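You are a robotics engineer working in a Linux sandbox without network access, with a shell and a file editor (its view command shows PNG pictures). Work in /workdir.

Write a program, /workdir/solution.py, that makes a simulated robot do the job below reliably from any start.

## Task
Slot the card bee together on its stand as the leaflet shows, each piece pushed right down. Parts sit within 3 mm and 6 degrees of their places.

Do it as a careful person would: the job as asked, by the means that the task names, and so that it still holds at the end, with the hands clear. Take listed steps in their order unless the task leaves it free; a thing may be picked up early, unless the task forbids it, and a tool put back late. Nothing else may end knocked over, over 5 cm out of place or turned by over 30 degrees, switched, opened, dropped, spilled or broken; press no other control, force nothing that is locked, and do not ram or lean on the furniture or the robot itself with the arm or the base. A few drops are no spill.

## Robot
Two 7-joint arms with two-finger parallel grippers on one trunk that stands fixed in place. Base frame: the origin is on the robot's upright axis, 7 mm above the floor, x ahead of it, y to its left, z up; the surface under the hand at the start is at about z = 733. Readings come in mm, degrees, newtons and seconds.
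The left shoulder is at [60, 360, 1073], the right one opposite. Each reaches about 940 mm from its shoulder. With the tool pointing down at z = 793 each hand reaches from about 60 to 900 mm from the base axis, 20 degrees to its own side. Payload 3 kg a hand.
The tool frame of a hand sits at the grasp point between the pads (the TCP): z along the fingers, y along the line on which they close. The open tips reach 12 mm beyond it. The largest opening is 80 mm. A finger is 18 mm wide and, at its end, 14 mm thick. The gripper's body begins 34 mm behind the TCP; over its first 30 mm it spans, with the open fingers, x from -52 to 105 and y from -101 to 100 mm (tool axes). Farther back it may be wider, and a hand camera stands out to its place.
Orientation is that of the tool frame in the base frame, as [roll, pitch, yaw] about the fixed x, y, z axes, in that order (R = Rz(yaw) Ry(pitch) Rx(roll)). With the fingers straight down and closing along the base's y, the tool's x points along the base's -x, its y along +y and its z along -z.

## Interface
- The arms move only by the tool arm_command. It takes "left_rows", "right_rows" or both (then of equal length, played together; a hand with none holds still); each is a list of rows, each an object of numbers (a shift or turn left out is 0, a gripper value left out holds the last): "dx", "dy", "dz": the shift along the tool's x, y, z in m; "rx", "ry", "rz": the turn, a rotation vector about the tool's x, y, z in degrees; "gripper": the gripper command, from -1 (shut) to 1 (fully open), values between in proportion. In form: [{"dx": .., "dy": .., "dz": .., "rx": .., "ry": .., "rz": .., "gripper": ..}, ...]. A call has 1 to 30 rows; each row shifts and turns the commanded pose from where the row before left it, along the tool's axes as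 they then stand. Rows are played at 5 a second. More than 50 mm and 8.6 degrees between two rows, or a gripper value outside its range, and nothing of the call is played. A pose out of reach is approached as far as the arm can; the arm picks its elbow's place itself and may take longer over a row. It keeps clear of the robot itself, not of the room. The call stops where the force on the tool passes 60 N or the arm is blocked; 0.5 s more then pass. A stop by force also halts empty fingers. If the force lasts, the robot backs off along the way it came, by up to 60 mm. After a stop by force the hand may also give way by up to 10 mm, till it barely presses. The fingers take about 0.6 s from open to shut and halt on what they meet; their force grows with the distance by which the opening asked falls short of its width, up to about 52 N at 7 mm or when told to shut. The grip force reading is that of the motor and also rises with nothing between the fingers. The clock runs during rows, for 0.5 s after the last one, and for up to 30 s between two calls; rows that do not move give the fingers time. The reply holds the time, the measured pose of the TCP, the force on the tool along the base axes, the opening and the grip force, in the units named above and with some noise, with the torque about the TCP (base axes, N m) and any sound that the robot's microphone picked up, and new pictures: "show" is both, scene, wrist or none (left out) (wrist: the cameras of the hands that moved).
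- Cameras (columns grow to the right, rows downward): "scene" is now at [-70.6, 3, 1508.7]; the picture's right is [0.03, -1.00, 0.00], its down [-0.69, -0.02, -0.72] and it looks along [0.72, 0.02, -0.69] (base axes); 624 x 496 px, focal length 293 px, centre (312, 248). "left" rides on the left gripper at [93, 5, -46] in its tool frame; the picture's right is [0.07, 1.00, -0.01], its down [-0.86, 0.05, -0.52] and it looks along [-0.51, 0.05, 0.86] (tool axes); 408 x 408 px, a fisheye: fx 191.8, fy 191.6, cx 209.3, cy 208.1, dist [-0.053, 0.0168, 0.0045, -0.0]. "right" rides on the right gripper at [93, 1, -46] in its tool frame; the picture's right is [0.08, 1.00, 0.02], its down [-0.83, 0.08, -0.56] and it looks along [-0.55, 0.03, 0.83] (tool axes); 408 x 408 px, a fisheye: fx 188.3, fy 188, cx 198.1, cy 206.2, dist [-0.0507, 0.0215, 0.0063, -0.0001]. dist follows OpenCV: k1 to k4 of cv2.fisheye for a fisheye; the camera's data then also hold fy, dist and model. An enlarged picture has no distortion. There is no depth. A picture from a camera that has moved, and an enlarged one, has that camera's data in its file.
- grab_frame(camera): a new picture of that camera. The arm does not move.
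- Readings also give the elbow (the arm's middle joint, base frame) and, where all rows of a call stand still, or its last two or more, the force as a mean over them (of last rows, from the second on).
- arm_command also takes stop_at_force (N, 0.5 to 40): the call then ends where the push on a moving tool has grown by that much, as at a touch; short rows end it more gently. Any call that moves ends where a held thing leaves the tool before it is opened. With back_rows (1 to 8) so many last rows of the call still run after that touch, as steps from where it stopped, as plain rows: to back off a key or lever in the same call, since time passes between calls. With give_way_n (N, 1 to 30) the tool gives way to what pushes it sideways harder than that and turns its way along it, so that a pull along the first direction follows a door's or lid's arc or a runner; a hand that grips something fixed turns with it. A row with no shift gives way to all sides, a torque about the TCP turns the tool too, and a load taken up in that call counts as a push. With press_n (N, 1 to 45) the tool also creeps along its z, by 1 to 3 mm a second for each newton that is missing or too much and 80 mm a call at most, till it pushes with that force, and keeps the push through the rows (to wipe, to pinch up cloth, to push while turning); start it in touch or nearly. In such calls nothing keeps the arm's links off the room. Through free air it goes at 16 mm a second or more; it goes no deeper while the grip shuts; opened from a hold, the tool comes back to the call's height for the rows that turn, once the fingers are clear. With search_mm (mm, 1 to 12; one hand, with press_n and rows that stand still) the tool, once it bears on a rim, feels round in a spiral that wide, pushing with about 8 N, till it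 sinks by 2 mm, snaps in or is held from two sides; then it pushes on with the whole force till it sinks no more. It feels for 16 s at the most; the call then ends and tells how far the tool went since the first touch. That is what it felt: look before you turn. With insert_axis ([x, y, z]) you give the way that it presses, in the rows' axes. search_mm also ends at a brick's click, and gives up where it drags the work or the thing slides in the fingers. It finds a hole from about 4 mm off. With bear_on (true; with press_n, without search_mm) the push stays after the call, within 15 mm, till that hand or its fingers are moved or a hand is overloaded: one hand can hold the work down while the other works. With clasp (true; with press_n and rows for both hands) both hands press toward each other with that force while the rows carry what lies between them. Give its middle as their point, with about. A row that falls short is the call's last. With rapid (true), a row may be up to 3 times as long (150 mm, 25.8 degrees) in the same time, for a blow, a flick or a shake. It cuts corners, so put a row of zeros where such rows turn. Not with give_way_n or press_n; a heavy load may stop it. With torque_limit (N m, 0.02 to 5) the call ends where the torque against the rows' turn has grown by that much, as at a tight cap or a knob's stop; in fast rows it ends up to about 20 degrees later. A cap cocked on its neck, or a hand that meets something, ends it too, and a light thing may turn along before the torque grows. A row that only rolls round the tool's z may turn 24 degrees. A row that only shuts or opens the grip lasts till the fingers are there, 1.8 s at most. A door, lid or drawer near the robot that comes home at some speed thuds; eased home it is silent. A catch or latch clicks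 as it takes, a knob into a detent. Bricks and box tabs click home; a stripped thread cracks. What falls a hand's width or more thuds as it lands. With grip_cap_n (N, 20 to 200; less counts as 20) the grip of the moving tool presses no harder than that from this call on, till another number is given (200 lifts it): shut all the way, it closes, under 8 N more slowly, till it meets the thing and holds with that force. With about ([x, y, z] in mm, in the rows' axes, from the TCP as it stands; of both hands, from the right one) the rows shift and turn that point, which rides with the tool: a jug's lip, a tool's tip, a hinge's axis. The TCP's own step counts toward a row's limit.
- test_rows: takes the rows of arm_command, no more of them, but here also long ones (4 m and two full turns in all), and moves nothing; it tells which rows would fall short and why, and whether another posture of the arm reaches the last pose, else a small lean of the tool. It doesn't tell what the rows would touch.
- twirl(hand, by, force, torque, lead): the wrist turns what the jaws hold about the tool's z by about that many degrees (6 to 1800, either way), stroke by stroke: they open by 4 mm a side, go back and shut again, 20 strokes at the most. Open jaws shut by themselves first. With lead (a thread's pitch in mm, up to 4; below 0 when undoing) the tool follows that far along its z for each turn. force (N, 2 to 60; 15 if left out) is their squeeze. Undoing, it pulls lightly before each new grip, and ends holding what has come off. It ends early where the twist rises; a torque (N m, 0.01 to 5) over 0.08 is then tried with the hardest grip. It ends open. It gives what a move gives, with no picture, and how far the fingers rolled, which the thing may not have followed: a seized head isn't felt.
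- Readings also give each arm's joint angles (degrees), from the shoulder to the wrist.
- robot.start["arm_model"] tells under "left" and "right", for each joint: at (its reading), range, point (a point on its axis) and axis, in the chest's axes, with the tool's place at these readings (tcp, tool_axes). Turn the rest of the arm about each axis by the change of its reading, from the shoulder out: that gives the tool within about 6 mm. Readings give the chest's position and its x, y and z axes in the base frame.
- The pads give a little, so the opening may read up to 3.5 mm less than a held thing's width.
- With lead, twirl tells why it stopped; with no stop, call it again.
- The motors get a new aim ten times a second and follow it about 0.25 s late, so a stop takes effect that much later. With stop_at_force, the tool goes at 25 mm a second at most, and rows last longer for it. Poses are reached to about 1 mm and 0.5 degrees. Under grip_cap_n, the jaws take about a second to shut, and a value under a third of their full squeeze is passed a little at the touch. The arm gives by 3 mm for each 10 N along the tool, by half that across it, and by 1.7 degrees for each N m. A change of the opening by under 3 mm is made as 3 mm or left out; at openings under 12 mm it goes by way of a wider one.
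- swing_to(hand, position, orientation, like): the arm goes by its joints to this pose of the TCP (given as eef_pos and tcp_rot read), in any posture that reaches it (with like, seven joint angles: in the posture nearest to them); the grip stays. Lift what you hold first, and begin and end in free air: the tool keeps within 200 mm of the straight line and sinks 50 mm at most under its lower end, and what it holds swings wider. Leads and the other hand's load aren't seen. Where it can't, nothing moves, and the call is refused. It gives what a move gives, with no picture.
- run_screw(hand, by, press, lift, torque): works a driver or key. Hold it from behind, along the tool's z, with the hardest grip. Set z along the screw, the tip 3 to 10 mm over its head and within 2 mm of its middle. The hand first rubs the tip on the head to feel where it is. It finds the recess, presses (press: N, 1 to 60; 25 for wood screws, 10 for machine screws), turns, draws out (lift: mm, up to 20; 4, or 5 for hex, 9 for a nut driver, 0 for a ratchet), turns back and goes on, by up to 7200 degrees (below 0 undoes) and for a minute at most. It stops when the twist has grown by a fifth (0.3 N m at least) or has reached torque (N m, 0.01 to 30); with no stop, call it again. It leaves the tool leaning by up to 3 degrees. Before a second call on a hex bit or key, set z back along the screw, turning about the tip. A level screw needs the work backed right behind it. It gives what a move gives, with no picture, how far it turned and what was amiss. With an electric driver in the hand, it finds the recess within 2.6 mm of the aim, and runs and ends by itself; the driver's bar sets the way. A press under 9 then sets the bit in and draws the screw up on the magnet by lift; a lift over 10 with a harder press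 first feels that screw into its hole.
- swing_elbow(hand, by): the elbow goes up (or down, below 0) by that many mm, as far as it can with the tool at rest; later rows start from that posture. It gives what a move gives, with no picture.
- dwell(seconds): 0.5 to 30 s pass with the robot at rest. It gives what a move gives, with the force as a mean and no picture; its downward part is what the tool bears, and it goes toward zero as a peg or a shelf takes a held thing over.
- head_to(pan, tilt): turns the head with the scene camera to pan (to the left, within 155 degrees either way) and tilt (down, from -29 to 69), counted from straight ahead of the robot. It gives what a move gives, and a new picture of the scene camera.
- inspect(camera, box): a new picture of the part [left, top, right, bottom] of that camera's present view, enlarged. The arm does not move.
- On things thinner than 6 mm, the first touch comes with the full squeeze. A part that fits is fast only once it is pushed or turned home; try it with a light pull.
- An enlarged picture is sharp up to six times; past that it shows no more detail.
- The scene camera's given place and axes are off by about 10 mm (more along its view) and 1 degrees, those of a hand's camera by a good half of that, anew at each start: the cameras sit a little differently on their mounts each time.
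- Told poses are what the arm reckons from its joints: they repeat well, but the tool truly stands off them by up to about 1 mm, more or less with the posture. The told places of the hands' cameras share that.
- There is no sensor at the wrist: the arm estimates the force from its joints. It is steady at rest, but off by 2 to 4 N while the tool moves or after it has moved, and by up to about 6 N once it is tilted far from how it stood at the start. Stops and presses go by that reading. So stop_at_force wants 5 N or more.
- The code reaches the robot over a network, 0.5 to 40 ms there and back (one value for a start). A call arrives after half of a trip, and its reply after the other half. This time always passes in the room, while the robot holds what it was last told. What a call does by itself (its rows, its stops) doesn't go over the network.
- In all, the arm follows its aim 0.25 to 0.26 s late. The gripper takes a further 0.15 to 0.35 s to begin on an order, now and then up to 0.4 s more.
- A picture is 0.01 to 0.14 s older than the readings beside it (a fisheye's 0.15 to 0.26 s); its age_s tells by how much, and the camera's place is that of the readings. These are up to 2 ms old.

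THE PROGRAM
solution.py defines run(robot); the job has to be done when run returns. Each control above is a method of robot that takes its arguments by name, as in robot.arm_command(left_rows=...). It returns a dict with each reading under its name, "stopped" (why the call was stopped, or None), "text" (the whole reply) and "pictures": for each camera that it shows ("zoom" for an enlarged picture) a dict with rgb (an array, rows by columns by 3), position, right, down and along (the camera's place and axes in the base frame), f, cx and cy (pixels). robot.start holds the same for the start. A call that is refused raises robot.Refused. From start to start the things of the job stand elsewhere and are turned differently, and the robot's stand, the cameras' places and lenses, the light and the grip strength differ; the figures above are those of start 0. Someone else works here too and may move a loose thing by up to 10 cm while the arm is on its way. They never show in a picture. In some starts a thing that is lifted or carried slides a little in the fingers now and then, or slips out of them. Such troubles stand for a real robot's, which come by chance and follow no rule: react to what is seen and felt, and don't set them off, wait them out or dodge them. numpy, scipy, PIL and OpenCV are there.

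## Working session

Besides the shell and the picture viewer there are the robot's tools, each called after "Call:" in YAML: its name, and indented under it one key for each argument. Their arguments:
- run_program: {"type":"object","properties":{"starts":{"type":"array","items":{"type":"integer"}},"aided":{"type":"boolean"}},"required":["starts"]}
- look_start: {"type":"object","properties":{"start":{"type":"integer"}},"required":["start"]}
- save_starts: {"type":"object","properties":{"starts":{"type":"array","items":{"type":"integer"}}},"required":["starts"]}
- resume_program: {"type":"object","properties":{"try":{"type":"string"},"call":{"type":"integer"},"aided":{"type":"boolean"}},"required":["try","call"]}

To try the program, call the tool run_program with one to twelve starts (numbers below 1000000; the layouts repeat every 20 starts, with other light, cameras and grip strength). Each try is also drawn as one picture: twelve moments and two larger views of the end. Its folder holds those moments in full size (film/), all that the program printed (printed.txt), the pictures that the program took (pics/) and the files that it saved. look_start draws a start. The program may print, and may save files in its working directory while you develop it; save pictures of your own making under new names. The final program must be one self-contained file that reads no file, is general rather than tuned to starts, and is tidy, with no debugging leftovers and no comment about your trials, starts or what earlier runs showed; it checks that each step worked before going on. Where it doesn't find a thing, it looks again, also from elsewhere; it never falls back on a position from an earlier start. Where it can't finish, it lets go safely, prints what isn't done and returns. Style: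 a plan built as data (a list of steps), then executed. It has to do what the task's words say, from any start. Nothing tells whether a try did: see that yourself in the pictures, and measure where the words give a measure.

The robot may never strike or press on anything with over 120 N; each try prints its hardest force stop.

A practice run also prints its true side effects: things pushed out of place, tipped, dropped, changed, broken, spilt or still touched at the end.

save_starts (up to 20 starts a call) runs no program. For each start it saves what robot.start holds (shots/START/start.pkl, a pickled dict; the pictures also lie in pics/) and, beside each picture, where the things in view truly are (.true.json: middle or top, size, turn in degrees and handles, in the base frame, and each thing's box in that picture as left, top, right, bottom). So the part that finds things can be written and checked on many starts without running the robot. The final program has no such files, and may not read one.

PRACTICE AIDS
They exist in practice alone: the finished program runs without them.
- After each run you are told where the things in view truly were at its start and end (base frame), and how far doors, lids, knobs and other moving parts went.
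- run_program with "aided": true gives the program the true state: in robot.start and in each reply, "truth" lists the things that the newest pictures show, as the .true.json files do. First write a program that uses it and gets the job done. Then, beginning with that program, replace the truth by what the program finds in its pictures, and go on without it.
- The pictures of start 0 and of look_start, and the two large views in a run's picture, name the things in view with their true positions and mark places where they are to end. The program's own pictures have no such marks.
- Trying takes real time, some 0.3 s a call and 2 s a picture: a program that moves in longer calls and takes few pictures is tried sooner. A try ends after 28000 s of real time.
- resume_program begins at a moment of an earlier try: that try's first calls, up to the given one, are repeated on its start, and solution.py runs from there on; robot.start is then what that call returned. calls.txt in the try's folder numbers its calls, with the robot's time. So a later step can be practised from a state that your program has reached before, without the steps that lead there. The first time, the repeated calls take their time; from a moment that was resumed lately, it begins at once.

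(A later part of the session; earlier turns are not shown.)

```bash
        self.travel(arm, self.lookout(arm, target, heading, distance))
        arm.play([{}])
        return self.look(arm.name, target, radius)

    # -- finding things

    def fit(self, parts, views, free, reach, tries=200):
        fit(list(itertools.product(parts, views)), free, self.with_things(parts), reach, tries)

    def with_things(self, parts):
        return self.things + [part for part in parts if part not in self.things]

    def others(self, part):
        return [thing for thing in self.things if not thing.rides_on(part)]

    def belief(self, part, views):
        """From 0 to 1: how well the views bear out the part's edges and colours."""
        things = self.with_things([part])
        return agreement(part, views, things) * min(1.0, colour_share(part, views, things) / 0.75)

    def find(self, part, views, guesses, spread, count=3):
        """Puts the part at the pose near the guesses that the views bear out best; returns the belief in it."""
        evidence = [Evidence(view, self.others(part)) for view in views]
        results = []
        for pose in search(part, evidence, guesses, spread, count):
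            part.put(pose, part.parent)
            self.fit([part], views, {part: np.multiply(spread, 0.6)}, 1.5 * max(spread[:3]), 400)
            results.append((self.belief(part, views), part.local))
        belief, part.local = max(results, key=lambda result: result[0])
        return belief

    def sight_pads(self, arm):
        """Learns how a hand's camera sits from its pictures of the finger pads."""
        sights = []
        for opening, aims in ((12, [0]), (80, [-45, 45])):
            arm.grip(opening)
            arm.play([{}])
            pads = [Part(PAD, local=finger.pose) for finger in hand_parts(arm.tool.pose, arm.opening)[:2]]
            for aim in aims:
                view = self.look(arm.name, moved(arm.tool.pose, (4, aim, 0)), 27)
                view.hands = pads
                sights += [(pad, view) for pad in pads]
        for share in (1.0, 0.3):
            fit(sights, {self.cameras[arm.name].mount: share * MOUNT_ERROR}, [], 12 * share, 3000)
        return sights

    def spot_rack_and_stand(self):
        """Finds both roughly, in one wide picture of the table."""
        view = self.look("scene", moved(self.table.pose, (620, -40, 0)), 480)
        self.things = []
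        for part, headings in ((self.rack, range(-140, -39, 10)), (self.stand, range(-170, 0, 20))):
            guesses = self.table.pose @ table_poses(range(420, 880, 15), range(-520, 520, 15), headings)
            part.put(search(part, [Evidence(view, self.things)], guesses, 10 * ON_TABLE, 1)[0], self.table)
            if colour_share(part, [view], self.things) < 0.4:
                raise Trouble(f"the {part.shape.name} was not found")
            self.things.append(part)
        self.face_stand_right()
        return view

    def face_stand_right(self):
        """The stand is the same from both ends; the tail goes to the right, as in the leaflet."""
        if self.stand.pose[1, 0] > 0:
            self.stand.local = self.stand.local @ turn("z", 180)

    def measure_stand(self, views):
        """Fits the stand, and with it the table's height and the size of the kit."""
        guesses = scatter(self.stand.pose, (50, 40, 16, 0, 0, 15), 20000)
        evidence = [Evidence(view, []) for view in views]
        pose = search(self.stand, evidence, guesses, (4, 4, 4, 0, 0, 3), 1)[0]
        self.table.local = shift(z=pose[2, 3])
        self.stand.put(pose, self.table)
        for share in (1.0, 0.3):
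            self.fit([self.stand], views, {self.stand: 3 * share * ON_TABLE, self.table: (0, 0, 4 * share, 0, 0, 0),
                                           self.size: 0.05 * share, **{view.stance: 2 * ARM_ERROR for view in views}},
                     12 * share, 2000)
        if self.belief(self.stand, views) < SEEN:
            raise Trouble("the stand was not found")

    def align_scene_camera(self, wide, views, spotted):
        """Learns how the scene camera sits from the rack and the stand, which the hands have measured."""
        mount = self.cameras["scene"].mount
        error = (self.rack.place + self.stand.place) / 2 - spotted
        mount.local = mount.local @ shift(*error @ wide.pose[:3, :3])
        self.fit([self.rack, self.stand], [wide], {mount: (6, 6, 25, 0, 0, 1.2)}, 30, 3000)
        self.fit([self.rack, self.stand], views, {mount: (10, 10, 10, 0.6, 0.6, 0.6)}, 10, 300)

    def find_stock(self, views):
        """Finds each piece in or beside its holder."""
        for piece, (shape, x, y, _, across) in zip(self.pieces, STOCK):
            foot = shape.skin[shape.skin[:, 2] < shape.low[2] + 1].mean(axis=0)
            stood = self.rack.pose @ shift(*np.multiply((x, y, 8), self.size.value)) @ turn("z", 90 * across)
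            guesses = scatter(stood, (18, 20, 0, 4, 0, 25), 3000) @ shift(*-foot * self.size.value)
            if self.find(piece, views, guesses, (2.5, 2.5, 0.5, 2, 1, 4), 2) > 0.3:
                self.things.append(piece)

    def find_brink(self, wide):
        """Finds the table's front edge: the far side of its darker front face."""
        headings, xs = np.meshgrid(np.arange(-15, 15, 0.25), np.arange(150, 480, 2.0))
        poses = self.table.pose @ table_poses(xs[:, 0], [0], headings[0])
        line = np.c_[np.zeros(40), np.linspace(-250, 250, 40), np.zeros(40), np.ones(40)]
        top, face = (wide.pixels((poses @ shift(x=offset) @ line.T).transpose(0, 2, 1)[..., :3]) for offset in (4, -4))
        darkening = np.log((sample(wide.image, top)[..., 1] + 1) / (sample(wide.image, face)[..., 1] + 1))
        merit = np.median(np.minimum(darkening, 0.15) * wide.frames(face) * (wide.colour_at(TABLE, top) > 0.2), axis=1)
        self.brink.put(poses[np.argmax(np.where(merit > 0.9 * merit.max(), xs.ravel(), 0))], self.table)
        self.fit([self.brink], [wide], {self.brink: (2, 0, 0, 0, 0, 0.5)}, 6)

    def survey(self):
        """Finds the table, the rack, the stand and the pieces, and learns how the cameras sit."""
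        left, right = self.arms.values()
        for arm in (left, right):
            self.park(arm)
        self.scene_lens = self.robot.head_to(pan=0, tilt=48)["pictures"]["scene"]
        wide = self.spot_rack_and_stand()
        spotted = (self.rack.place + self.stand.place) / 2
        rack_aim, stand_aim = self.rack.place + 30 * UP, self.stand.place + 15 * UP
        scene_views = [self.look("scene", rack_aim, 170), self.look("scene", stand_aim, 100)]
        brink_view = self.look("scene", moved(self.table.pose, (320, 0, 0)), 240)
        pad_sights = self.sight_pads(left) + self.sight_pads(right)
        rack_views = [self.look_from(left, rack_aim, 145, 350, 210)]
        self.park(left)
        rack_views.append(self.look_from(right, rack_aim, 220, 350, 210))
        stand_views = [self.look_from(right, stand_aim, heading, 310, 115) for heading in (170, 255)]

        self.measure_stand(stand_views)
        self.find(self.rack, rack_views, scatter(self.rack.pose, (50, 50, 0, 0, 0, 8), 3000), 6 * ON_TABLE, 1)
        self.fit([self.rack], rack_views, {self.rack: 2 * ON_TABLE, self.size: 0.01,
                                           **{view.stance: 2 * ARM_ERROR for view in rack_views}}, 6, 500)
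        self.align_scene_camera(wide, scene_views, spotted)
        rack_views.append(scene_views[0])
        self.find_stock(rack_views)
        stock = self.things[2:]
        hand_views = rack_views[:2] + stand_views
        for view in hand_views:
            view.stance.local = np.eye(4)
        fit(pad_sights + list(itertools.product([self.rack, self.stand], hand_views + scene_views))
            + list(itertools.product(stock, rack_views)),
            {self.rack: ON_TABLE, self.stand: ON_TABLE, self.table: (0, 0, 2, 0, 0, 0), self.size: 0.01,
             **{camera.mount: MOUNT_ERROR / 2 for camera in self.cameras.values()},
             **{view.stance: ARM_ERROR for view in hand_views}, **{piece: (1, 1, 1, 1, 0.5, 1) for piece in stock}},
            self.things, 4, 1)
        self.find_brink(brink_view)
        if min(self.belief(self.rack, rack_views), self.belief(self.stand, stand_views + scene_views)) < 0.4:
            raise Trouble("the views of the rack and the stand do not agree")
        self.things = [thing for thing in self.things if thing not in stock or self.belief(thing, rack_views) > SEEN]
        self.first_view = wide

    # -- room to move

    def clearance(self, points, poses, things, enough=12.0):
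        """The least distance from the things to the points, when these are carried to each of the poses."""
        poses = np.asarray(poses)
        swept = (points @ poses[:, :3, :3].transpose(0, 2, 1) + poses[:, None, :3, 3]).reshape(-1, 3)
        least = enough
        for thing in things:
            local = thing.inside(swept)
            local = local[((local > thing.shape.low - enough) & (local < thing.shape.high + enough)).all(axis=1)]
            if len(local):
                least = min(least, thing.shape.distance(local).min() * thing.size.value)
        return least

    def hand_clearance(self, poses, opening, things):
        first, second, palm = hand_parts(np.eye(4), opening)
        return min(self.clearance(np.vstack([first.skin, second.skin]), poses, things),
                   self.clearance(palm.skin, poses, things, 16) - 4)

    def off_rack(self, points):
        """How far outside the rack's board the points lie, seen from above."""
        return norm(np.maximum(np.abs(self.rack.inside(points)[..., :2]) - BOARD.high[:2], 0)) * self.size.value

    def inland(self, points):
        """How far behind the table's front edge the points lie."""
        return self.brink.inside(points)[..., 0]
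EOF
python - <<'EOF'
f='/workdir/src/a_geometry.py'; s=open(f).read()
s=s.replace('''
PAD = Shape''','''BRINK = Shape("table's edge", Box((0, 2000), (-1000, 1000), (-400, 0), spacing=100))
BRINK.edges = marks(np.linspace((0, -500, 0), (0, 500, 0), 400), UP, (1.0, 0, 0), ANY)

PAD = Shape''')
open(f,'w').write(s)
EOF
cat > src/f_job.py <<'EOF'


# ---------------------------------------------------------------------------- building the bee

# A place in the bee: the kind of piece, the kind it is slotted onto, and its pose there.
Joint = namedtuple("Joint", "shape host seat")

# Where the finger tips go on each kind of piece: beside its middle line, and above the end of its slot.
GRIPS = {BODY: (-12, 10), LARGE_DISC: (0, 28.5), YELLOW_DISC: (15, 18), SMALL_DISC: (14, 13),
         FEELERS: (17, 31), WING: (0, 50)}
PICK_OPENING, RELEASE_OPENING = 12.0, 7.5
PLAY = np.array([0.4, 0.4, 0.4, 1.0, 1.0, 2.0])


class Builder(Workshop):
    """The steps of the job."""

    def __init__(self, robot):
        super().__init__(robot)
        self.arm = self.arms["right"]
        self.rack_home = None
        self.mounted = []

    def scaled(self, pose):
        pose = pose.copy()
        pose[:3, 3] *= self.size.value
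        return pose

    # -- setting out the work

    def draw_rack_near(self):
        """Chooses the working arm, and slides the rack towards it if the pieces are beyond its reach."""
        back = self.rack.outside((-10, 108, 0))
        self.arm = arm = self.arms["left" if back[1] > -20 else "right"]
        for other in self.arms.values():
            self.park(other)
        corner = BOARD.high * (-arm.side, -1, 1)
        way = unit(self.rack.outside(corner * (1, 1, 0)) - self.rack.place)
        places = np.array([piece.place for piece in self.pieces if piece in self.things])
        needed = next((length for length in range(0, 200, 2) if arm.distance_to(places + length * way).max() < REACH), 0)
        if not needed:
            return
        if self.rack_home is None:
            self.rack_home = self.rack.pose
        press = pointing_down(self.rack.outside(corner) - 11 * way + TIP * UP, heading_of(way))
        goal = shift(*(needed + 6) * way) @ press
        arm.grip(0)
        self.drag(arm, self.rack, press, [goal], force=10, pace=2)
        self.park(arm)
        view = self.look("scene", self.rack.place + 30 * UP, 170)
        self.fit([thing for thing in self.things if thing.rides_on(self.rack)], [view], {self.rack: 5 * ON_TABLE}, 14, 600)
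        DEBUG('dragged', needed, [round(self.belief(t, [view]), 2) for t in self.things])

    def drag(self, arm, part, press, waypoints, force, pace):
        """Presses the finger tips on a part and slides it along."""
        self.travel(arm, press @ shift(z=-100))
        arm.go(press @ shift(z=-20), pace=20)
        arm.move(press @ shift(z=-1), pace=2, stop_at_force=8)
        arm.play([{}] * 3, press_n=force)
        parent, start = part.parent, arm.tool.pose
        for waypoint in waypoints:
            arm.move(shift(z=arm.tool.place[2] - waypoint[2, 3]) @ waypoint, pace=pace, twist=4, press_n=force)
        slid = step_between(np.eye(4), arm.tool.pose @ np.linalg.inv(start))
        level = shift(*(arm.tool.place - start[:3, 3])[:2]) @ shift(*start[:3, 3]) @ turn("z", slid[5]) @ shift(*-start[:3, 3])
        part.put(level @ part.pose, parent)
        arm.move(shift(z=8) @ arm.tool.pose, pace=1.5)
        arm.go(arm.tool.pose @ shift(z=-90), pace=20)

    def build_place(self):
        """A free place for the stand: within reach, and slantwise to the scene camera, which then sees every face."""
        outline = np.array(list(itertools.product((-105, -50, 0, 50, 100), (-42, 42), [0]))) * self.size.value
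        slots = np.array([(-76, -17, 0), (-76, 17, 0), (60, -15, 0), (60, 15, 0)]) * self.size.value
        options = []
        for x, y in itertools.product(range(320, 760, 10), range(-520, 200, 10)):
            place = moved(self.table.pose, (x, y, 0))
            pose = shift(*place) @ turn("z", heading_of(place - self.first_view.eye) - 45)
            if self.arm.distance_to(moved(pose, slots)).max() < REACH - 25 and self.off_rack(moved(pose, outline)).min() > 85:
                cramped = max(0, 260 - self.inland(place)) + max(0, 130 - self.off_rack(moved(pose, outline)).min())
                options.append((norm(place - self.stand.place) + 5 * cramped + 3 * max(0, x - 620), pose))
        if not options:
            raise Trouble("there is no room for the stand")
        return min(options, key=lambda option: option[0])[1]

    def set_stand(self):
        """Carries the stand by its block to where the bee is built."""
        arm, goal = self.arms["right"], self.build_place()
        holds = [shift(z=32 * self.size.value - 1) @ turn("z", side) @ turn("x", 180) for side in (0, 180)]
        hold = min(holds, key=lambda hold: max(abs(arm.wrist_turn(pose @ hold)) for pose in (self.stand.pose, goal)))
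        arm.grip(55)
        self.travel(arm, shift(z=70) @ self.stand.pose @ hold)
        view = self.look(arm.name, self.stand.middle, 75)
        self.fit([self.stand], [view], {self.stand: 2 * ON_TABLE, view.stance: ARM_ERROR}, 6)
        if self.belief(self.stand, [view]) < SEEN:
            raise Trouble("the stand is not where it was")
        if not arm.move(self.stand.pose @ hold, pace=5, stop_at_force=10):
            raise Trouble("the fingers met something above the stand")
        arm.grip(0)
        if not 20 < arm.opening < 34:
            arm.grip(55)
            raise Trouble("the stand's block is not between the fingers")
        carried = arm.move(shift(z=4) @ arm.tool.pose, pace=2) and arm.move(shift(z=4) @ goal @ hold, pace=20, twist=5)
        arm.move(shift(z=(goal @ hold)[2, 3] - arm.tool.place[2]) @ arm.tool.pose, pace=2, stop_at_force=10)
        stood = arm.tool.pose @ np.linalg.inv(hold)
        self.stand.local = shift(*stood[:2, 3]) @ turn("z", heading_of(stood[:, 0]))
        arm.grip(55)
        self.park(arm)
        view = self.look("scene", self.stand.middle, 100)
        self.fit([self.stand], [view], {self.stand: 2 * ON_TABLE}, 6)
        if not carried or self.belief(self.stand, [view]) < SEEN:
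            raise Trouble("the stand did not get to its place")

    # -- taking a piece

    def holds_on(self, piece):
        """The ways to hold a piece, as tool poses in its frame."""
        beside, above = np.multiply(GRIPS[piece.shape], self.size.value)
        sides = [beside] if piece.shape is BODY or not beside else [beside, -beside]
        return [shift(x, 0, above + TIP) @ turn("z", flip) @ turn("x", 180) for x in sides for flip in (0, 180)]

    def best_hold(self, piece):
        """The hold that leaves the hand most room where the piece stands, or None."""
        options = []
        for hold in self.holds_on(piece):
            pose = piece.pose @ hold
            if self.arm.reaches(pose):
                room = self.hand_clearance(poses_along(pose @ shift(z=-60), pose, 10, 10), PICK_OPENING, self.others(piece))
                if room > 0:
                    options.append((min(room, 5) - abs(self.arm.wrist_turn(pose)) / 200
                                    - self.arm.distance_to(pose[:3, 3]) / 100, hold))
        return max(options, key=lambda option: option[0])[1] if options else None

    def take(self, piece):
        """Grips a standing piece by its faces, well centred so that nothing is jolted."""
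        arm, hold = self.arm, self.best_hold(piece)
        if hold is None:
            raise Trouble(f"there is no room for the fingers at the {piece.shape.name}")
        arm.grip(PICK_OPENING)
        self.travel(arm, piece.pose @ hold @ shift(z=-45))
        arm.settle(piece.pose @ hold @ shift(z=-32), (2, 2, 2))
        view = self.look(arm.name, piece.middle + 10 * UP, 55)
        before = piece.pose
        self.fit([piece], [view], {piece: (0.5, 1.5, 0.3, 1.0, 0.3, 1.5)}, 4)
        DEBUG('take', piece.shape.name, step_between(before, piece.pose), self.belief(piece, [view]), views=[view])
        if self.belief(piece, [view]) < SEEN:
            raise Trouble(f"the {piece.shape.name} is not where it was")
        if not arm.move(piece.pose @ hold @ shift(z=-26), piece.pose @ hold, pace=5, stop_at_force=8):
            raise Trouble(f"the fingers met something at the {piece.shape.name}")
        arm.settle(piece.pose @ hold, (1.0, 0.25, 1.0))
        self.close_on(piece)

    def close_on(self, piece):
        arm = self.arm
        arm.grip(0, grip_cap_n=60)
        if not self.holding():
            arm.grip(PICK_OPENING)
            raise Trouble(f"the {piece.shape.name} is not alone between the fingers")
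        piece.put(piece.pose, arm.tool)
        normal = piece.local[:3, 1]
        piece.local[:3, :3] = Rotation.align_vectors([(0, np.sign(normal[1]), 0)], [normal])[0].as_matrix() @ piece.local[:3, :3]
        piece.local[1, 3] = 0

    def holding(self):
        return 0.8 < self.arm.opening < 4.4

    # -- carrying it

    def route(self, piece, end):
        """Tool poses that lead to `end` clear of everything, over bare table where they can."""
        arm, things = self.arm, self.others(piece)
        start, load = arm.tool.pose, moved(np.linalg.inv(arm.tool.pose), piece.skin)
        centre = moved(np.linalg.inv(start), piece.middle)
        margin = np.abs(self.rack.inside(piece.skin) - self.rack.inside(arm.tool.place)).max(axis=0)[:2] + 20
        ring = [self.rack.outside([*(BOARD.high[:2] + np.maximum(margin, 45)) * signs, 0])
                for signs in ((-1, 1), (-1, -1), (1, -1), (1, 1))]
        detours = [(), (1,), (2,), (0, 1), (1, 2), (3, 2), (3,), (0, 1, 2)]
        checked = {}

        def at(pose, place):
            return shift(*(place - pose[:3, 3])[:2]) @ pose

        def is_clear(first, last):
            key = np.r_[first[:3, 3], last[:3, 3]].round().tobytes()
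            if key not in checked:
                poses = poses_along(first, last, 6, 5)
                near = [pose for pose in poses if norm((pose - start)[:2, 3]) < 50]
                checked[key] = arm.reaches(last) and all(
                    self.clearance(load[::2], some, things) > room and self.hand_clearance(some, CARD, things) > room
                    for some, room in ((near, 3), (poses[len(near):], 7)) if some)
            return checked[key]

        def cost(way):
            total = 2 * way[0][2, 3]
            for first, last in itertools.pairwise(moved(pose, centre) for pose in way):
                spots = np.linspace(first, last, 12)
                total += norm(last - first) * (1 + 5 * np.mean(self.off_rack(spots) < 25) + 9 * np.mean(self.inland(spots) < 90))
            return total

        ways = []
        for lift in (22, 45, 70, 100):
            lifted = start @ shift(z=-lift)
            exits = [lifted]
            for heading in heading_of(start[:, 0]) + np.arange(0, 360, 30):
                places = lifted[:3, 3] + np.outer(np.arange(10, 400, 10), towards(heading))
                exits.append(at(lifted, places[np.argmax(self.off_rack(places) > 45)]))
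            for out, detour, heading in itertools.product(exits, detours, range(0, 360, 45)):
                beside = self.stand.outside(towards(heading) * (195, 125, 0))
                if self.off_rack(beside) > 45:
                    raised = at(end, beside)
                    ways.append([lifted, out, *(at(out, ring[corner]) for corner in detour),
                                 shift(z=min(0, out[2, 3] - end[2, 3])) @ raised, raised, end])
        for way in sorted(ways, key=cost):
            if all(is_clear(*leg) for leg in itertools.pairwise(way)):
                return way
        high = max(end[2, 3], start[2, 3] + 110)
        return [start @ shift(z=-22), *(shift(z=high - pose[2, 3]) @ pose for pose in (start @ shift(z=-22), end)), end]

    # -- slotting it in

    def host_of(self, joint):
        return next(part for part in [self.stand] + [piece for _, piece in self.mounted] if part.shape is joint.host)

    def seat_of(self, joint, piece):
        """Where the piece belongs, turned whichever of its equal ways round is nearer to how it is."""
        seat = self.host_of(joint).pose @ self.scaled(joint.seat)
        if piece.shape is not BODY and seat[:3, 0] @ piece.pose[:3, 0] < 0:
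            return seat @ turn("z", 180)
        return seat

    def lead_of(self, joint):
        """How far above its seat the piece begins to enter."""
        host = self.host_of(joint).shape.skin
        mouth = host[norm(host[:, :2] - joint.seat[:2, 3]) < 7, 2].max()
        return (mouth - joint.seat[2, 3] - joint.shape.low[2]) * self.size.value

    def carry(self, joint, piece):
        arm = self.arm
        top = max(thing.skin[:, 2].max() for thing in self.things if thing.rides_on(self.stand))
        seats = [self.seat_of(joint, piece) @ turn("z", flip) for flip in ((0,) if piece.shape is BODY else (0, 180))]
        rise = top + 22 - (seats[0][2, 3] + piece.shape.low[2] * self.size.value)
        ends = [shift(z=rise) @ seat @ np.linalg.inv(piece.local) for seat in seats]
        way = self.route(piece, min(ends, key=lambda end: (not arm.reaches(end), end[0, 0])))
        DEBUG('route', [(pose[:3, 3] - self.table.place).round().tolist() for pose in way])
        arm.go(way[0], pace=6)
        arm.go(*way[1:], pace=22, twist=6)

    def sight_joint(self, joint, piece, slack):
        """Measures the held piece against its slot, with the hand's camera and the scene camera."""
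        arm, host = self.arm, self.host_of(joint)
        mouth = self.seat_of(joint, piece)[:3, 3] + (self.lead_of(joint) + piece.shape.low[2] * self.size.value) * UP
        views = [self.look("scene", mouth, 100), self.look(arm.name, mouth, 70)]
        bee = [part for part in self.things if host.rides_on(part)]
        b = [self.stand.pose, piece.local, host.local]
        self.fit(bee, views, {self.stand: 2 * slack * ON_TABLE + (0, 0, 0.7, 0, 0, 0), views[0].stance: ARM_ERROR}, 6 * slack, 400)
        self.fit([piece], views[:1], {piece: np.multiply((3, 0, 3, 0, 4, 0), slack)}, 9 * slack, 400)
        self.fit(bee + [piece], views, {**{part: PLAY for part in bee}, self.stand: (1, 1, 0.5, 0, 0, 0.5),
                                        piece: (1, 0.2, 1, 0.4, 1, 0.4), views[0].stance: ARM_ERROR}, 2.5, 100)
        DEBUG('sight', step_between(b[0], self.stand.pose), step_between(b[1], piece.local), step_between(b[2], host.local), views[0].stance.place,
              [round(self.belief(p, [v]), 2) for p in (host, piece) for v in views], views=views)
        for part in (host, piece):
            if self.belief(part, views) < 0.4:
                raise Trouble(f"the {part.shape.name} is not where it should be")

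    def slot_in(self, joint, piece):
        """Lowers the held piece into its slot and pushes it right down."""
        arm, lead = self.arm, self.lead_of(joint)

        def above_seat(height):
            return self.seat_of(joint, piece) @ shift(z=height) @ np.linalg.inv(piece.local)

        self.sight_joint(joint, piece, 1.5)
        arm.go(above_seat(self.height_in(joint, piece)), pace=8, twist=4)
        for _ in range(4):
            arm.move(above_seat(lead + 4), pace=5, stop_at_force=8)
            self.sight_joint(joint, piece, 0.7)
            arm.settle(above_seat(lead + 2))
            free = arm.move(above_seat(lead - 10), pace=2, stop_at_force=7) and arm.move(above_seat(-1.5), pace=4, stop_at_force=9)
            DEBUG('insert', free, step_between(self.seat_of(joint, piece), piece.pose), arm.force, arm.opening)
            if not self.holding():
                raise Trouble(f"the {piece.shape.name} slipped out of the fingers")
            if self.height_in(joint, piece) < 2.5:
                return
        raise Trouble(f"the {piece.shape.name} does not go into its slot")

    def height_in(self, joint, piece):
        return step_between(self.seat_of(joint, piece), piece.pose)[2]

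    def let_go(self, joint, piece):
        arm = self.arm
        piece.put(self.seat_of(joint, piece), self.host_of(joint))
        arm.grip(RELEASE_OPENING)
        arm.go(arm.tool.pose @ shift(z=-26), pace=5)
        arm.go(arm.tool.pose @ shift(z=-30), pace=15)

    def check_seated(self, joint, piece):
        views = [self.look("scene", piece.middle, 100), self.look(self.arm.name, piece.middle, 70)]
        bee = [part for part in self.things if part.rides_on(self.stand)]
        self.fit(bee, views, {self.stand: (1.5, 1.5, 0.7, 0, 0, 1), views[0].stance: ARM_ERROR}, 5, 200)
        self.fit([piece], views, {piece: (1, 1, 2, 2, 2, 3)}, 6, 300)
        self.fit(bee, views, {**{part: PLAY for part in bee}, self.stand: (1, 1, 0.5, 0, 0, 0.5), views[0].stance: ARM_ERROR}, 2, 1)
        DEBUG('seated', step_between(self.seat_of(joint, piece), piece.pose), [round(self.belief(p, views), 2) for p in bee], views=views)

    def mount(self, joint):
        taken = [piece for _, piece in self.mounted]
        pieces = [piece for piece in self.pieces if piece.shape is joint.shape and piece not in taken]
        piece = max(pieces, key=lambda piece: self.best_hold(piece) is not None)
        self.take(piece)
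        self.carry(joint, piece)
        self.slot_in(joint, piece)
        self.let_go(joint, piece)
        self.check_seated(joint, piece)
        self.mounted.append((joint, piece))


CROSSWISE = turn("z", 90)
PLAN = [
    ("find the things", Builder.survey),
    ("bring the rack within reach", Builder.draw_rack_near),
    ("set out the stand", Builder.set_stand),
    ("body into the stand", Builder.mount, Joint(BODY, STAND, shift(12, 0, 75))),
    ("large disc onto the middle", Builder.mount, Joint(LARGE_DISC, BODY, CROSSWISE)),
    ("front yellow disc", Builder.mount, Joint(YELLOW_DISC, BODY, shift(-24) @ CROSSWISE)),
    ("rear yellow disc", Builder.mount, Joint(YELLOW_DISC, BODY, shift(24) @ CROSSWISE)),
    ("front small disc", Builder.mount, Joint(SMALL_DISC, BODY, shift(-48) @ CROSSWISE)),
    ("rear small disc", Builder.mount, Joint(SMALL_DISC, BODY, shift(48) @ CROSSWISE)),
    ("feelers onto the head", Builder.mount, Joint(FEELERS, BODY, shift(-88, 0, 12) @ CROSSWISE)),
    ("far wing", Builder.mount, Joint(WING, LARGE_DISC, shift(17, 0, 22) @ CROSSWISE)),
    ("near wing", Builder.mount, Joint(WING, LARGE_DISC, shift(-17, 0, 22) @ CROSSWISE)),
]


def run(robot):
    builder = Builder(robot)
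    for title, action, *arguments in PLAN:
        try:
            STEP(builder, title)
            action(builder, *arguments)
        except Trouble as trouble:
            print(f"Not done: {title} ({trouble})")
            break
    builder.park(builder.arm)
EOF
python - <<'EOF'
f='/workdir/src/f_job.py'; s=open(f).read()
s=s.replace("piece.put(self.seat_of(joint, piece), self.host_of(joint))","piece.parent, piece.local = self.host_of(joint), self.scaled(joint.seat)")
open(f,'w').write(s)
EOF
cat > dev/harness.py <<'EOF'


# ======================= dev harness
import pickle, time, traceback, os, copy
np.set_printoptions(precision=1, suppress=True, linewidth=200, legacy='1.25')
class G: log=None; b=None; n=0; calls=0; truth={}; t0=time.time(); clock=0
def _draw(view, things, sc):
    im=cv2.resize(view.lens['rgb'],None,fx=sc,fy=sc,interpolation=cv2.INTER_CUBIC)
    for p in things:
        m=match_edges(p,view,things+view.hands,0)
        ok=((np.abs(m.offsets)<np.maximum(1.3,.4*norm(m.gains))[:,None])*m.strengths).max(axis=1,initial=0)>0.2
        for (u,v),o in zip((view.pixels(m.points)+.5)*sc-.5,ok):
            cv2.circle(im,(int(u*16),int(v*16)),8,(0,255,255) if o else (255,0,255),-1,cv2.LINE_AA,4)
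    return im
def DEBUG(*a, views=None, extra=()):
    if G.log is None: G.log=open('log.txt','w')
    if views:
        G.n+=1; a+=(f'[d{G.n:03d}]',)
        cv2.imwrite(f'd{G.n:03d}.jpg',np.hstack([_draw(v,G.b.with_things(list(extra)),700/v.extent[1])[:700] for v in views])[...,::-1])
    print(f'{G.calls}|{time.time()-G.t0:.0f}s',*a,file=G.log,flush=True)
def STEP(b,title):
    G.b=b; DEBUG('=====',title); SAVE(b)
class _P(pickle.Pickler):
    def persistent_id(s,o):
        if isinstance(o,Spy): return 'robot'
        if isinstance(o,(Shape,type)) or isinstance(o,Joint):
            for k,v in globals().items():
                if v is o and k!='Rotation': return k
            for i,st in enumerate(PLAN):
                if st[-1] is o: return i
class _U(pickle.Unpickler):
    def persistent_load(s,k): return G.robot if k=='robot' else PLAN[k][-1] if isinstance(k,int) else globals()[k]
def SAVE(b):
    d={k:v for k,v in b.__dict__.items() if k!='first_view'}
    if hasattr(b,'first_view') and not os.path.exists('first.pkl'): _P(open('first.pkl','wb')).dump(b.first_view)
    _P(open(f'state{G.calls}.pkl','wb')).dump(d)
class Spy:
    def __init__(s,r): s.r=r; s.start=r.start; s.Refused=r.Refused
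    def __getattr__(s,n):
        def f(**k):
            try: r=getattr(s.r,n)(**k)
            except s.Refused as e: DEBUG('REFUSED',n,e); raise
            finally: G.calls+=1
            x=[l for l in r['text'].split('\n') if not l.startswith(('right','left','chest','head','clock')) and 'of its own' not in l]
            if (r.get('stopped') or 'heard' in r['text'] or 'short' in r['text']) and n!='test_rows':
                h='left' if 'left_rows' in k or k.get('hand')=='left' else 'right'
                DEBUG('  !',n,{a:b for a,b in k.items() if 'rows' not in a},' '.join(x)[:170],r.get(h+'_eef_pos'),r.get(h+'_ft_force'),r.get(h+'_grip_width'))
            return r
        return f
_run=run
def run(robot):
    G.robot=Spy(robot); G.t0=time.time()
    try: (MAIN if 'MAIN' in globals() else _run)(G.robot)
    except Exception: print(traceback.format_exc()[-700:]); DEBUG(traceback.format_exc())
    if G.b:
        SAVE(G.b); DEBUG('END k',round(G.b.size.value,3),'z',G.b.table.place[2].round(1),'brink',G.b.brink.place,heading_of(G.b.brink.pose[:,0]).round(1),'cpu',round(time.process_time()))
EOF
cat > dev/mk.sh <<'EOF'
#!/bin/sh
# dev build: sources + harness + optional test main
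cd /workdir && cat src/?_*.py dev/harness.py $@ > solution.py && python -c "import solution"
EOF
chmod +x dev/mk.sh; dev/mk.sh
```

```text
(no output)
```

Call:
run_program:
  starts: [37,29]

```text
start 37: the program ran to its end; ended at 427 s after 291 calls; force stops 0; side effects: none; picture: runs/013_start37/film.png
truly, at the start (base frame, mm): bee stand middle [696.0, -200.0, 748.0], turned -112.0 degrees; card bee body middle [870.0, 67.0, 785.0], turned -100.0 degrees; small black card disc middle [728.0, 208.0, 766.0], turned 68.0 degrees; yellow card disc middle [701.0, 105.0, 773.0], turned 76.0 degrees; large black card disc middle [712.0, 150.0, 776.0], turned 76.0 degrees; yellow card disc middle [679.0, 14.0, 773.0], turned 76.0 degrees; small black card disc middle [690.0, 59.0, 766.0], turned 76.0 degrees; card wing middle [816.0, 151.0, 782.0], turned -104.0 degrees; card wing middle [795.0, 65.0, 782.0], turned -104.0 degrees; card feeler piece middle [740.0, -47.0, 772.0], turned 76.0 degrees
truly, at the end (base frame, mm): bee stand middle [521.0, -151.0, 748.0], turned -60.0 degrees; card bee body middle [520.0, -150.0, 792.0], turned -60.0 degrees; small black card disc middle [502.0, -119.0, 811.0], turned 120.0 degrees; yellow card disc middle [515.0, -141.0, 812.0], turned 121.0 degrees; large black card disc middle [527.0, -162.0, 812.0], turned 118.0 degrees; yellow card disc middle [539.0, -183.0, 812.0], turned 120.0 degrees; small black card disc middle [552.0, -205.0, 811.0], turned 120.0 degrees; card wing middle [542.0, -154.0, 861.0], turned -62.0 degrees; card wing middle [511.0, -170.0, 861.0], turned -60.0 degrees; card feeler piece middle [481.0, -83.0, 841.0], turned 120.0 degrees

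start 29: the program ran to its end; ended at 308 s after 223 calls; force stops 0; side effects: none; picture: runs/013_start29/film.png
truly, at the start (base frame, mm): bee stand middle [597.0, -219.0, 763.0], turned -88.0 degrees; card bee body middle [749.0, 76.0, 798.0], turned -99.0 degrees; small black card disc middle [608.0, 200.0, 779.0], turned -101.0 degrees; yellow card disc middle [598.0, 102.0, 786.0], turned 81.0 degrees; large black card disc middle [598.0, 133.0, 789.0], turned 71.0 degrees; yellow card disc middle [585.0, 16.0, 786.0], turned 81.0 degrees; small black card disc middle [598.0, 46.0, 779.0], turned 94.0 degrees; card wing middle [702.0, 156.0, 795.0], turned -99.0 degrees; card wing middle [689.0, 74.0, 795.0], turned -99.0 degrees; card feeler piece middle [648.0, -36.0, 785.0], turned -99.0 degrees; bee parts rack middle [656.0, 79.0, 759.0], turned -99.0 degrees
truly, at the end (base frame, mm): bee stand middle [453.0, -216.0, 763.0], turned -68.0 degrees; card bee body middle [453.0, -215.0, 804.0], turned -68.0 degrees; small black card disc middle [441.0, -183.0, 822.0], turned -74.0 degrees; yellow card disc middle [449.0, -205.0, 822.0], turned 111.0 degrees; large black card disc middle [458.0, -227.0, 823.0], turned 112.0 degrees; yellow card disc middle [466.0, -249.0, 822.0], turned 112.0 degrees; small black card disc middle [475.0, -270.0, 822.0], turned 112.0 degrees; card wing middle [683.0, 157.0, 795.0], turned -93.0 degrees; card wing middle [675.0, 75.0, 795.0], turned -93.0 degrees; card feeler piece middle [426.0, -147.0, 850.0], turned -73.0 degrees
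Not done: far wing (the wing is not where it was)
```

```bash
cd /workdir; cut -c1-230 runs/013_start37/log.txt; echo; tail -22 runs/013_start29/log.txt | cut -c1-260
```

```text
0|0s ===== find the things
34|38s ===== bring the rack within reach
47|116s dragged 124 [0.8, 0.0, 0.8, 0.76, 0.81, 0.94, 0.95, 0.96, 0.97, 0.93, 0.93]
47|116s ===== set out the stand
58|134s ===== body into the stand
62|138s take body [-0.1  1.4  0.1  0.7  0.   0.1] 0.7445583820343017 [d001]
67|144s route [[821.0, 186.0, 193.0], [821.0, 186.0, 193.0], [632.0, -86.0, 140.0], [632.0, -86.0, 140.0], [521.0, -151.0, 140.0]]
71|159s sight [ 0.  -1.6 -0.5  0.   0.   0. ] [-0.  -0.9 -0.2 -0.1 -0.   0.3] [ 0.  -1.6 -0.5  0.   0.   0. ] [-2.2 -0.6  0.6] [0.94, 0.96, 0.91, 0.74] [d002]
75|164s sight [0.1 0.7 0.4 0.  0.  0. ] [-0.3  0.6  0.7  0.1 -0.1 -0.1] [0.1 0.7 0.4 0.  0.  0. ] [-1.4 -0.4  0.9] [0.89, 0.97, 0.9, 0.76] [d003]
78|169s insert True [ 0.1  0.   0.7  0.3 -0.1  0.3] [1.  1.3 3.3] 2.3
83|174s seated [ 2.5  0.4 -2.7  2.1 -0.7 -0.5] [0.91, 0.78] [d004]
83|174s ===== large disc onto the middle
87|179s take large black disc [-0.1  1.4  0.   0.5 -0.   0.3] 0.7666666507720946 [d005]
89|183s route [[661.0, 266.0, 106.0], [553.0, 287.0, 106.0], [527.0, 18.0, 106.0], [527.0, 18.0, 199.0], [527.0, -164.0, 199.0]]
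94|201s sight [-1.2 -1.8  4.1  0.   0.   0.1] [-0.4 -0.3  0.5 -0.  -0.1  0.2] [-0.8 -1.   0.7 -0.1  0.5  0.3] [-2.4 -0.4  2.6] [0.9, 0.92, 0.9, 0.75] [d006]
98|205s sight [ 1.2  1.1 -2.4  0.   0.   0. ] [ 0.3  0.2 -0.3  0.   0.2 -0.3] [-1.3 -1.   2.  -0.   0.2  0. ] [-1.4 -0.7  0.8] [0.89, 0.92, 0.92, 0.74] [d007]
104|219s insert True [ 0.3 -0.1  0.2 -0.2 -0.3  0.2] [-1.5  1.5  2.8] 2.6
109|223s seated [ 0.   0.2 -0.2  0.2  0.1 -0. ] [0.49, 0.91, 0.95] [d008]
109|223s ===== front yellow disc
113|228s take yellow disc [-0.1  0.9  0.   0.4  0.   0.1] 0.7595959663391113 [d009]
117|232s route [[639.0, 223.0, 91.0], [551.0, 241.0, 91.0], [486.0, 43.0, 91.0], [530.0, 19.0, 91.0], [530.0, 19.0, 199.0], [502.0, -148.0, 199.0]]
122|247s sight [ 0.3 -2.6 -0.7  0.   0.   0.1] [-0.1 -0.2  0.  -0.1 -2.2  0.2] [-0.3  2.7  0.9 -0.1 -0.1 -0.1] [-1.1 -0.5  0.9] [0.89, 0.91, 0.9, 0.71] [d010]
126|252s sight [-0.6  0.2  0.2  0.   0.  -0.1] [ 0.5  0.2 -0.5  0.  -0.1 -0.1] [ 0.1  0.2 -0.2  0.   0.   0. ] [-1.4 -0.1  1.2] [0.89, 0.91, 0.94, 0.72] [d011]
132|264s   ! arm_command {'stop_at_force': 9} stopped in row 13 (left hand): the force on the tool changed by as much as was asked; the commanded pose now lies on the row's line, as far along as the tool got [503.1, -146.4, 841.7]
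132|264s insert False [ 0.9  0.4 -0.8  0.3 -0.  -0.1] [-0.5  1.7 -0.1] 2.3
137|269s seated [-0.2  0.3  0.   0.1 -2.2  0.1] [0.93, 0.91, 0.96, 0.95] [d012]
137|269s ===== rear yellow disc
141|273s take yellow disc [-0.1  0.2  0.   0.3 -0.   0.2] 0.7591836929321288 [d013]
143|277s route [[617.0, 131.0, 91.0], [531.0, 34.0, 91.0], [528.0, 18.0, 91.0], [528.0, 18.0, 199.0], [525.0, -191.0, 199.0]]
147|290s sight [ 0.3 -0.7  0.5  0.   0.   0. ] [-0.7 -0.1  0.2 -0.   1.1  0.2] [-0.  -0.   0.1  0.2 -0.1 -0. ] [-1.7 -0.7  0.8] [0.91, 0.91, 0.86, 0.72] [d014]
151|296s sight [-0.   0.2  0.4  0.   0.   0. ] [ 0.2 -0.1  0.   0.  -0.3 -0. ] [ 0.1  0.  -0.1 -0.   0.   0. ] [-1.3 -0.8  1. ] [0.9, 0.9, 0.87, 0.64] [d015]
155|303s insert True [ 0.1  0.1 -0.8 -0.1 -0.2  0. ] [0.2 0.1 0.5] 2.3
160|307s seated [-0.1  0.2 -0.   0.1 -0.  -0.1] [0.93, 0.92, 0.69, 0.97, 0.95] [d016]
160|307s ===== front small disc
164|312s take small black disc [-0.   0.6  0.   0.2  0.   0. ] 0.7545454502105712 [d017]
168|316s route [[661.0, 329.0, 80.0], [648.0, 398.0, 80.0], [568.0, 415.0, 80.0], [493.0, 41.0, 80.0], [527.0, 17.0, 80.0], [527.0, 17.0, 188.0], [488.0, -127.0, 188.0]]
173|333s sight [ 0.1  0.8 -0.4  0.   0.  -0.1] [-0.1 -0.1 -0.  -0.   0.1  0.2] [ 0.1  0.3 -0.1 -0.1 -0.1  0. ] [-1.5 -0.1  1. ] [0.9, 0.9, 0.85, 0.72] [d018]
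177|339s sight [ 0.  -0.3  0.3  0.   0.  -0.1] [-0.1  0.   0.1  0.  -0.4 -0. ] [ 0.   0.2 -0.1  0.   0.   0.1] [-1.8 -0.1  1.4] [0.91, 0.9, 0.88, 0.71] [d019]
180|347s insert True [-0.3 -0.2  0.  -0.2 -0.3 -0.2] [-0.8  1.8  2.8] 2.3
185|352s seated [-0.1  0.2  0.1  0.2 -0.5  0. ] [0.9, 0.92, 0.94, 0.47, 0.92, 0.94] [d020]
185|352s ===== rear small disc
189|357s take small black disc [-0.1 -0.2  0.   0.  -0.  -0.1] 0.7545454502105712 [d021]
193|361s route [[628.0, 176.0, 80.0], [540.0, 193.0, 80.0], [493.0, 41.0, 80.0], [528.0, 18.0, 80.0], [528.0, 18.0, 188.0], [540.0, -212.0, 188.0]]
198|379s sight [ 0.7 -1.   0.2  0.   0.   0.1] [-1.  -0.2  1.  -0.1 -0.   0.3] [-0.1 -0.2  0.2  0.1  0.1 -0. ] [-1.5 -1.2  1.1] [0.91, 0.93, 0.89, 0.66] [d022]
202|385s sight [-0.2  0.3  0.2  0.   0.  -0. ] [ 0.9 -0.1 -0.2  0.4  0.5 -0.3] [-0.  0. -0.  0. -0.  0.] [-1.1 -0.8  1. ] [0.91, 0.93, 0.82, 0.71] [d023]
208|396s insert True [-0.2 -0.4 -0.6 -0.1 -0.1  0.1] [ 1.  -0.3  2.3] 2.3
213|400s seated [-0.2 -0.1  0.  -0.2 -0.1  0.3] [0.92, 0.91, 0.86, 0.96, 0.94, 0.91, 0.96] [d024]
213|400s ===== feelers onto the head
217|405s take feeler piece [-0.  -0.4  0.  -0.2 -0.   0. ] 0.7305262088775634 [d025]
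222|410s route [[680.0, 73.0, 87.0], [666.0, 4.0, 87.0], [527.0, 17.0, 87.0], [527.0, 17.0, 196.0], [465.0, -93.0, 196.0]]
226|428s sight [-0.7  1.  -2.   0.   0.  -0.1] [ 0.1 -0.1 -0.5  0.1 -0.6  0.2] [ 0.3  0.4 -0.1 -0.2 -0.1  0.1] [-1.4  0.3  0.2] [0.92, 0.88, 0.88, 0.74] [d026]
230|436s sight [0.  0.1 0.7 0.  0.  0.1] [-0.3 -0.1  0.8 -0.   0.1  0. ] [ 0.   0.2 -0.2 -0.   0.1 -0. ] [-1.4  0.3  1. ] [0.77, 0.89, 0.88, 0.75] [d027]
233|446s insert True [ 0.2  0.9 -0.5  0.5  0.1  0.1] [0.  2.1 0.3] 3.2
238|453s seated [-0.1  0.6  0.2  0.6 -0.1 -0.2] [0.91, 0.91, 0.96, 0.91, 0.0, 0.79, 0.95, 0.0] [d028]
238|453s ===== far wing
242|458s take wing [-0.2  0.5  0.   1.2 -0.  -0.4] 0.6303042411804198 [d029]
247|464s route [[765.0, 271.0, 107.0], [727.0, 385.0, 107.0], [585.0, 416.0, 107.0], [528.0, 18.0, 107.0], [528.0, 18.0, 240.0], [543.0, -153.0, 240.0]]
252|499s sight [ 0.8 -0.8 -0.2  0.   0.   0.1] [-0.8 -0.1  0.3  0.3  0.7  0.2] [-0.1  0.   0.1  0.3  0.4  0.5] [-1.  -0.8  0.4] [0.93, 0.97, 0.91, 0.71] [d030]
256|510s sight [-1.1  0.   0.6  0.   0.  -0. ] [-1.   0.1  0.6 -0.  -0.   0. ] [-0.   0.   0.   0.1  0.1 -0. ] [-1.7  0.1  1. ] [0.94, 0.97, 0.88, 0.7] [d031]
262|527s insert True [-0.2 -0.  -1.4  0.   0.1 -0.4] [0.3 0.3 1.6] 2.9
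267|533s seated [ 0.2 -0.  -0.7  0.6 -0.1 -0.1] [0.85, 0.89, 0.91, 0.96, 0.97, 0.94, 0.97, 0.95, 0.93] [d032]
267|533s ===== near wing
271|538s take wing [-0.1  2.  -0.   0.4 -0.  -0.8] 0.5096115112304687 [d033]
273|542s route [[753.0, 185.0, 154.0], [705.0, -9.0, 154.0], [631.0, -86.0, 154.0], [631.0, -86.0, 267.0], [512.0, -170.0, 267.0]]
278|571s sight [ 0.3 -0.2 -0.1  0.   0.   0.1] [-0.5 -0.2 -0.6  0.1  0.7  0.2] [ 0.2  0.  -0.   0.1 -0.3  0.1] [-1.5 -0.1  1.2] [0.96, 0.93, 0.87, 0.68] [d034]
282|582s sight [-0.4  0.   0.   0.   0.  -0. ] [-0.4 -0.1  0.4  0.1  0.1 -0.2] [-0.1  0.1  0.1  0.  -0.1  0. ] [-1.7  0.2  1.1] [0.91, 0.91, 0.92, 0.73] [d035]
285|591s insert True [-0.1 -0.1 -1.4  0.2 -0.1  0.3] [0.8 0.9 1. ] 2.9
290|596s seated [ 0.3  0.6 -0.7  0.4 -0.3  1.5] [0.9, 0.55, 0.95, 0.9, 0.97, 0.96, 0.91, 0.91, 0.96, 0.89] [d036]
291|599s END k 1.03 z 733.0 brink [341.4   0.4 733. ] -6.3 cpu 38

148|233s route [[594.0, 203.0, 76.0], [515.0, 217.0, 76.0], [479.0, -55.0, 76.0], [479.0, -55.0, 178.0], [424.0, -184.0, 178.0]]
152|245s sight [ 0.  -0.6  0.6  0.   0.  -0. ] [-1.  -0.2  0.4 -0.5  1.8  0.1] [-0.   0.2  0.1 -0.1 -0.3 -0. ] [-1.  -0.2  0.7] [0.9, 0.88, 0.89, 0.72] [d018]
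156|250s sight [ 0.   0.7  0.   0.   0.  -0.1] [ 0.7 -0.1  0.1 -0.2 -0.4  0. ] [ 0.   0.1 -0.2  0.   0.1  0.1] [-0.6  0.2  1.1] [0.83, 0.9, 0.86, 0.71] [d019]
162|260s insert True [-0.6 -0.5 -0.3 -0.4  0.1  0.1] [ 0.1 -0.1  4.4] 1.9
167|265s seated [ 0.   0.3 -0.   0.4 -0.2 -6.1] [0.91, 0.86, 0.91, 0.2, 0.79, 0.95] [d020]
167|265s ===== rear small disc
171|269s take small black disc [-0.1 -0.9  0.  -0.4  0.  -0. ] 0.7534883499145507 [d021]
173|272s route [[585.0, 46.0, 78.0], [485.0, 39.0, 78.0], [383.0, -38.0, 78.0], [383.0, -38.0, 179.0], [461.0, -273.0, 179.0]]
177|284s sight [-0.1 -0.7  0.8  0.   0.   0.1] [-1.2 -0.2  1.  -0.3 -0.3  0.2] [-0.1 -0.2  0.2  0.1  0.1 -0. ] [-0.9 -0.5  0.9] [0.89, 0.91, 0.82, 0.72] [d022]
181|289s sight [ 0.5  0.2  0.2  0.   0.  -0.1] [-0.5  0.1  0.5 -0.2 -0.4 -0.1] [-0.   0.  -0.   0.   0.1  0.2] [-0.4 -0.8  0.9] [0.89, 0.91, 0.87, 0.72] [d023]
187|299s insert True [-0.   0.4 -0.6 -0.2  0.1 -0.3] [-0.7 -0.9  0.7] 1.9
192|303s seated [-0.1 -0.2  0.  -0.1 -0.1 -0.1] [0.93, 0.9, 0.69, 0.94, 0.91, 0.96, 0.91] [d024]
192|303s ===== feelers onto the head
196|306s take feeler piece [-0.1 -1.3 -0.  -0.9 -0.   1. ] 0.5422357082366943 [d025]
201|312s route [[631.0, -36.0, 105.0], [593.0, -94.0, 105.0], [565.0, -167.0, 105.0], [565.0, -167.0, 186.0], [409.0, -150.0, 186.0]]
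205|329s sight [-0.2  0.4  0.6  0.   0.  -0. ] [-1.5 -0.2  2.1  0.2  0.2 -0.2] [ 0.3  0.5 -0.3 -0.2 -0.1  0. ] [0.1 0.3 1.1] [0.9, 0.89, 0.85, 0.72] [d026]
209|338s sight [ 0.5 -0.1 -0.9  0.   0.   0.1] [-0.7 -0.1 -0.  -0.1  0.1  0.1] [ 0.1  0.1 -0.  -0.   0.   0. ] [-0.5  0.1  1. ] [0.67, 0.92, 0.87, 0.76] [d027]
213|349s insert True [-0.8 -1.  -1.6 -0.3  0.   0.1] [-0.9  0.9  4.6] 3.0
218|357s seated [ 0.   0.7  0.1  0.  -0.1 -4.7] [0.93, 0.89, 0.96, 0.86, 0.0, 0.59, 0.92, 0.14] [d028]
218|357s ===== far wing
222|362s take wing [ 0.1 -1.3  0.  -0.1  0.   2.2] 0.33993127346038815 [d029]
223|365s END k 0.97 z 748.2 brink [263.2   0.4 748.2] -6.0 cpu 31
```

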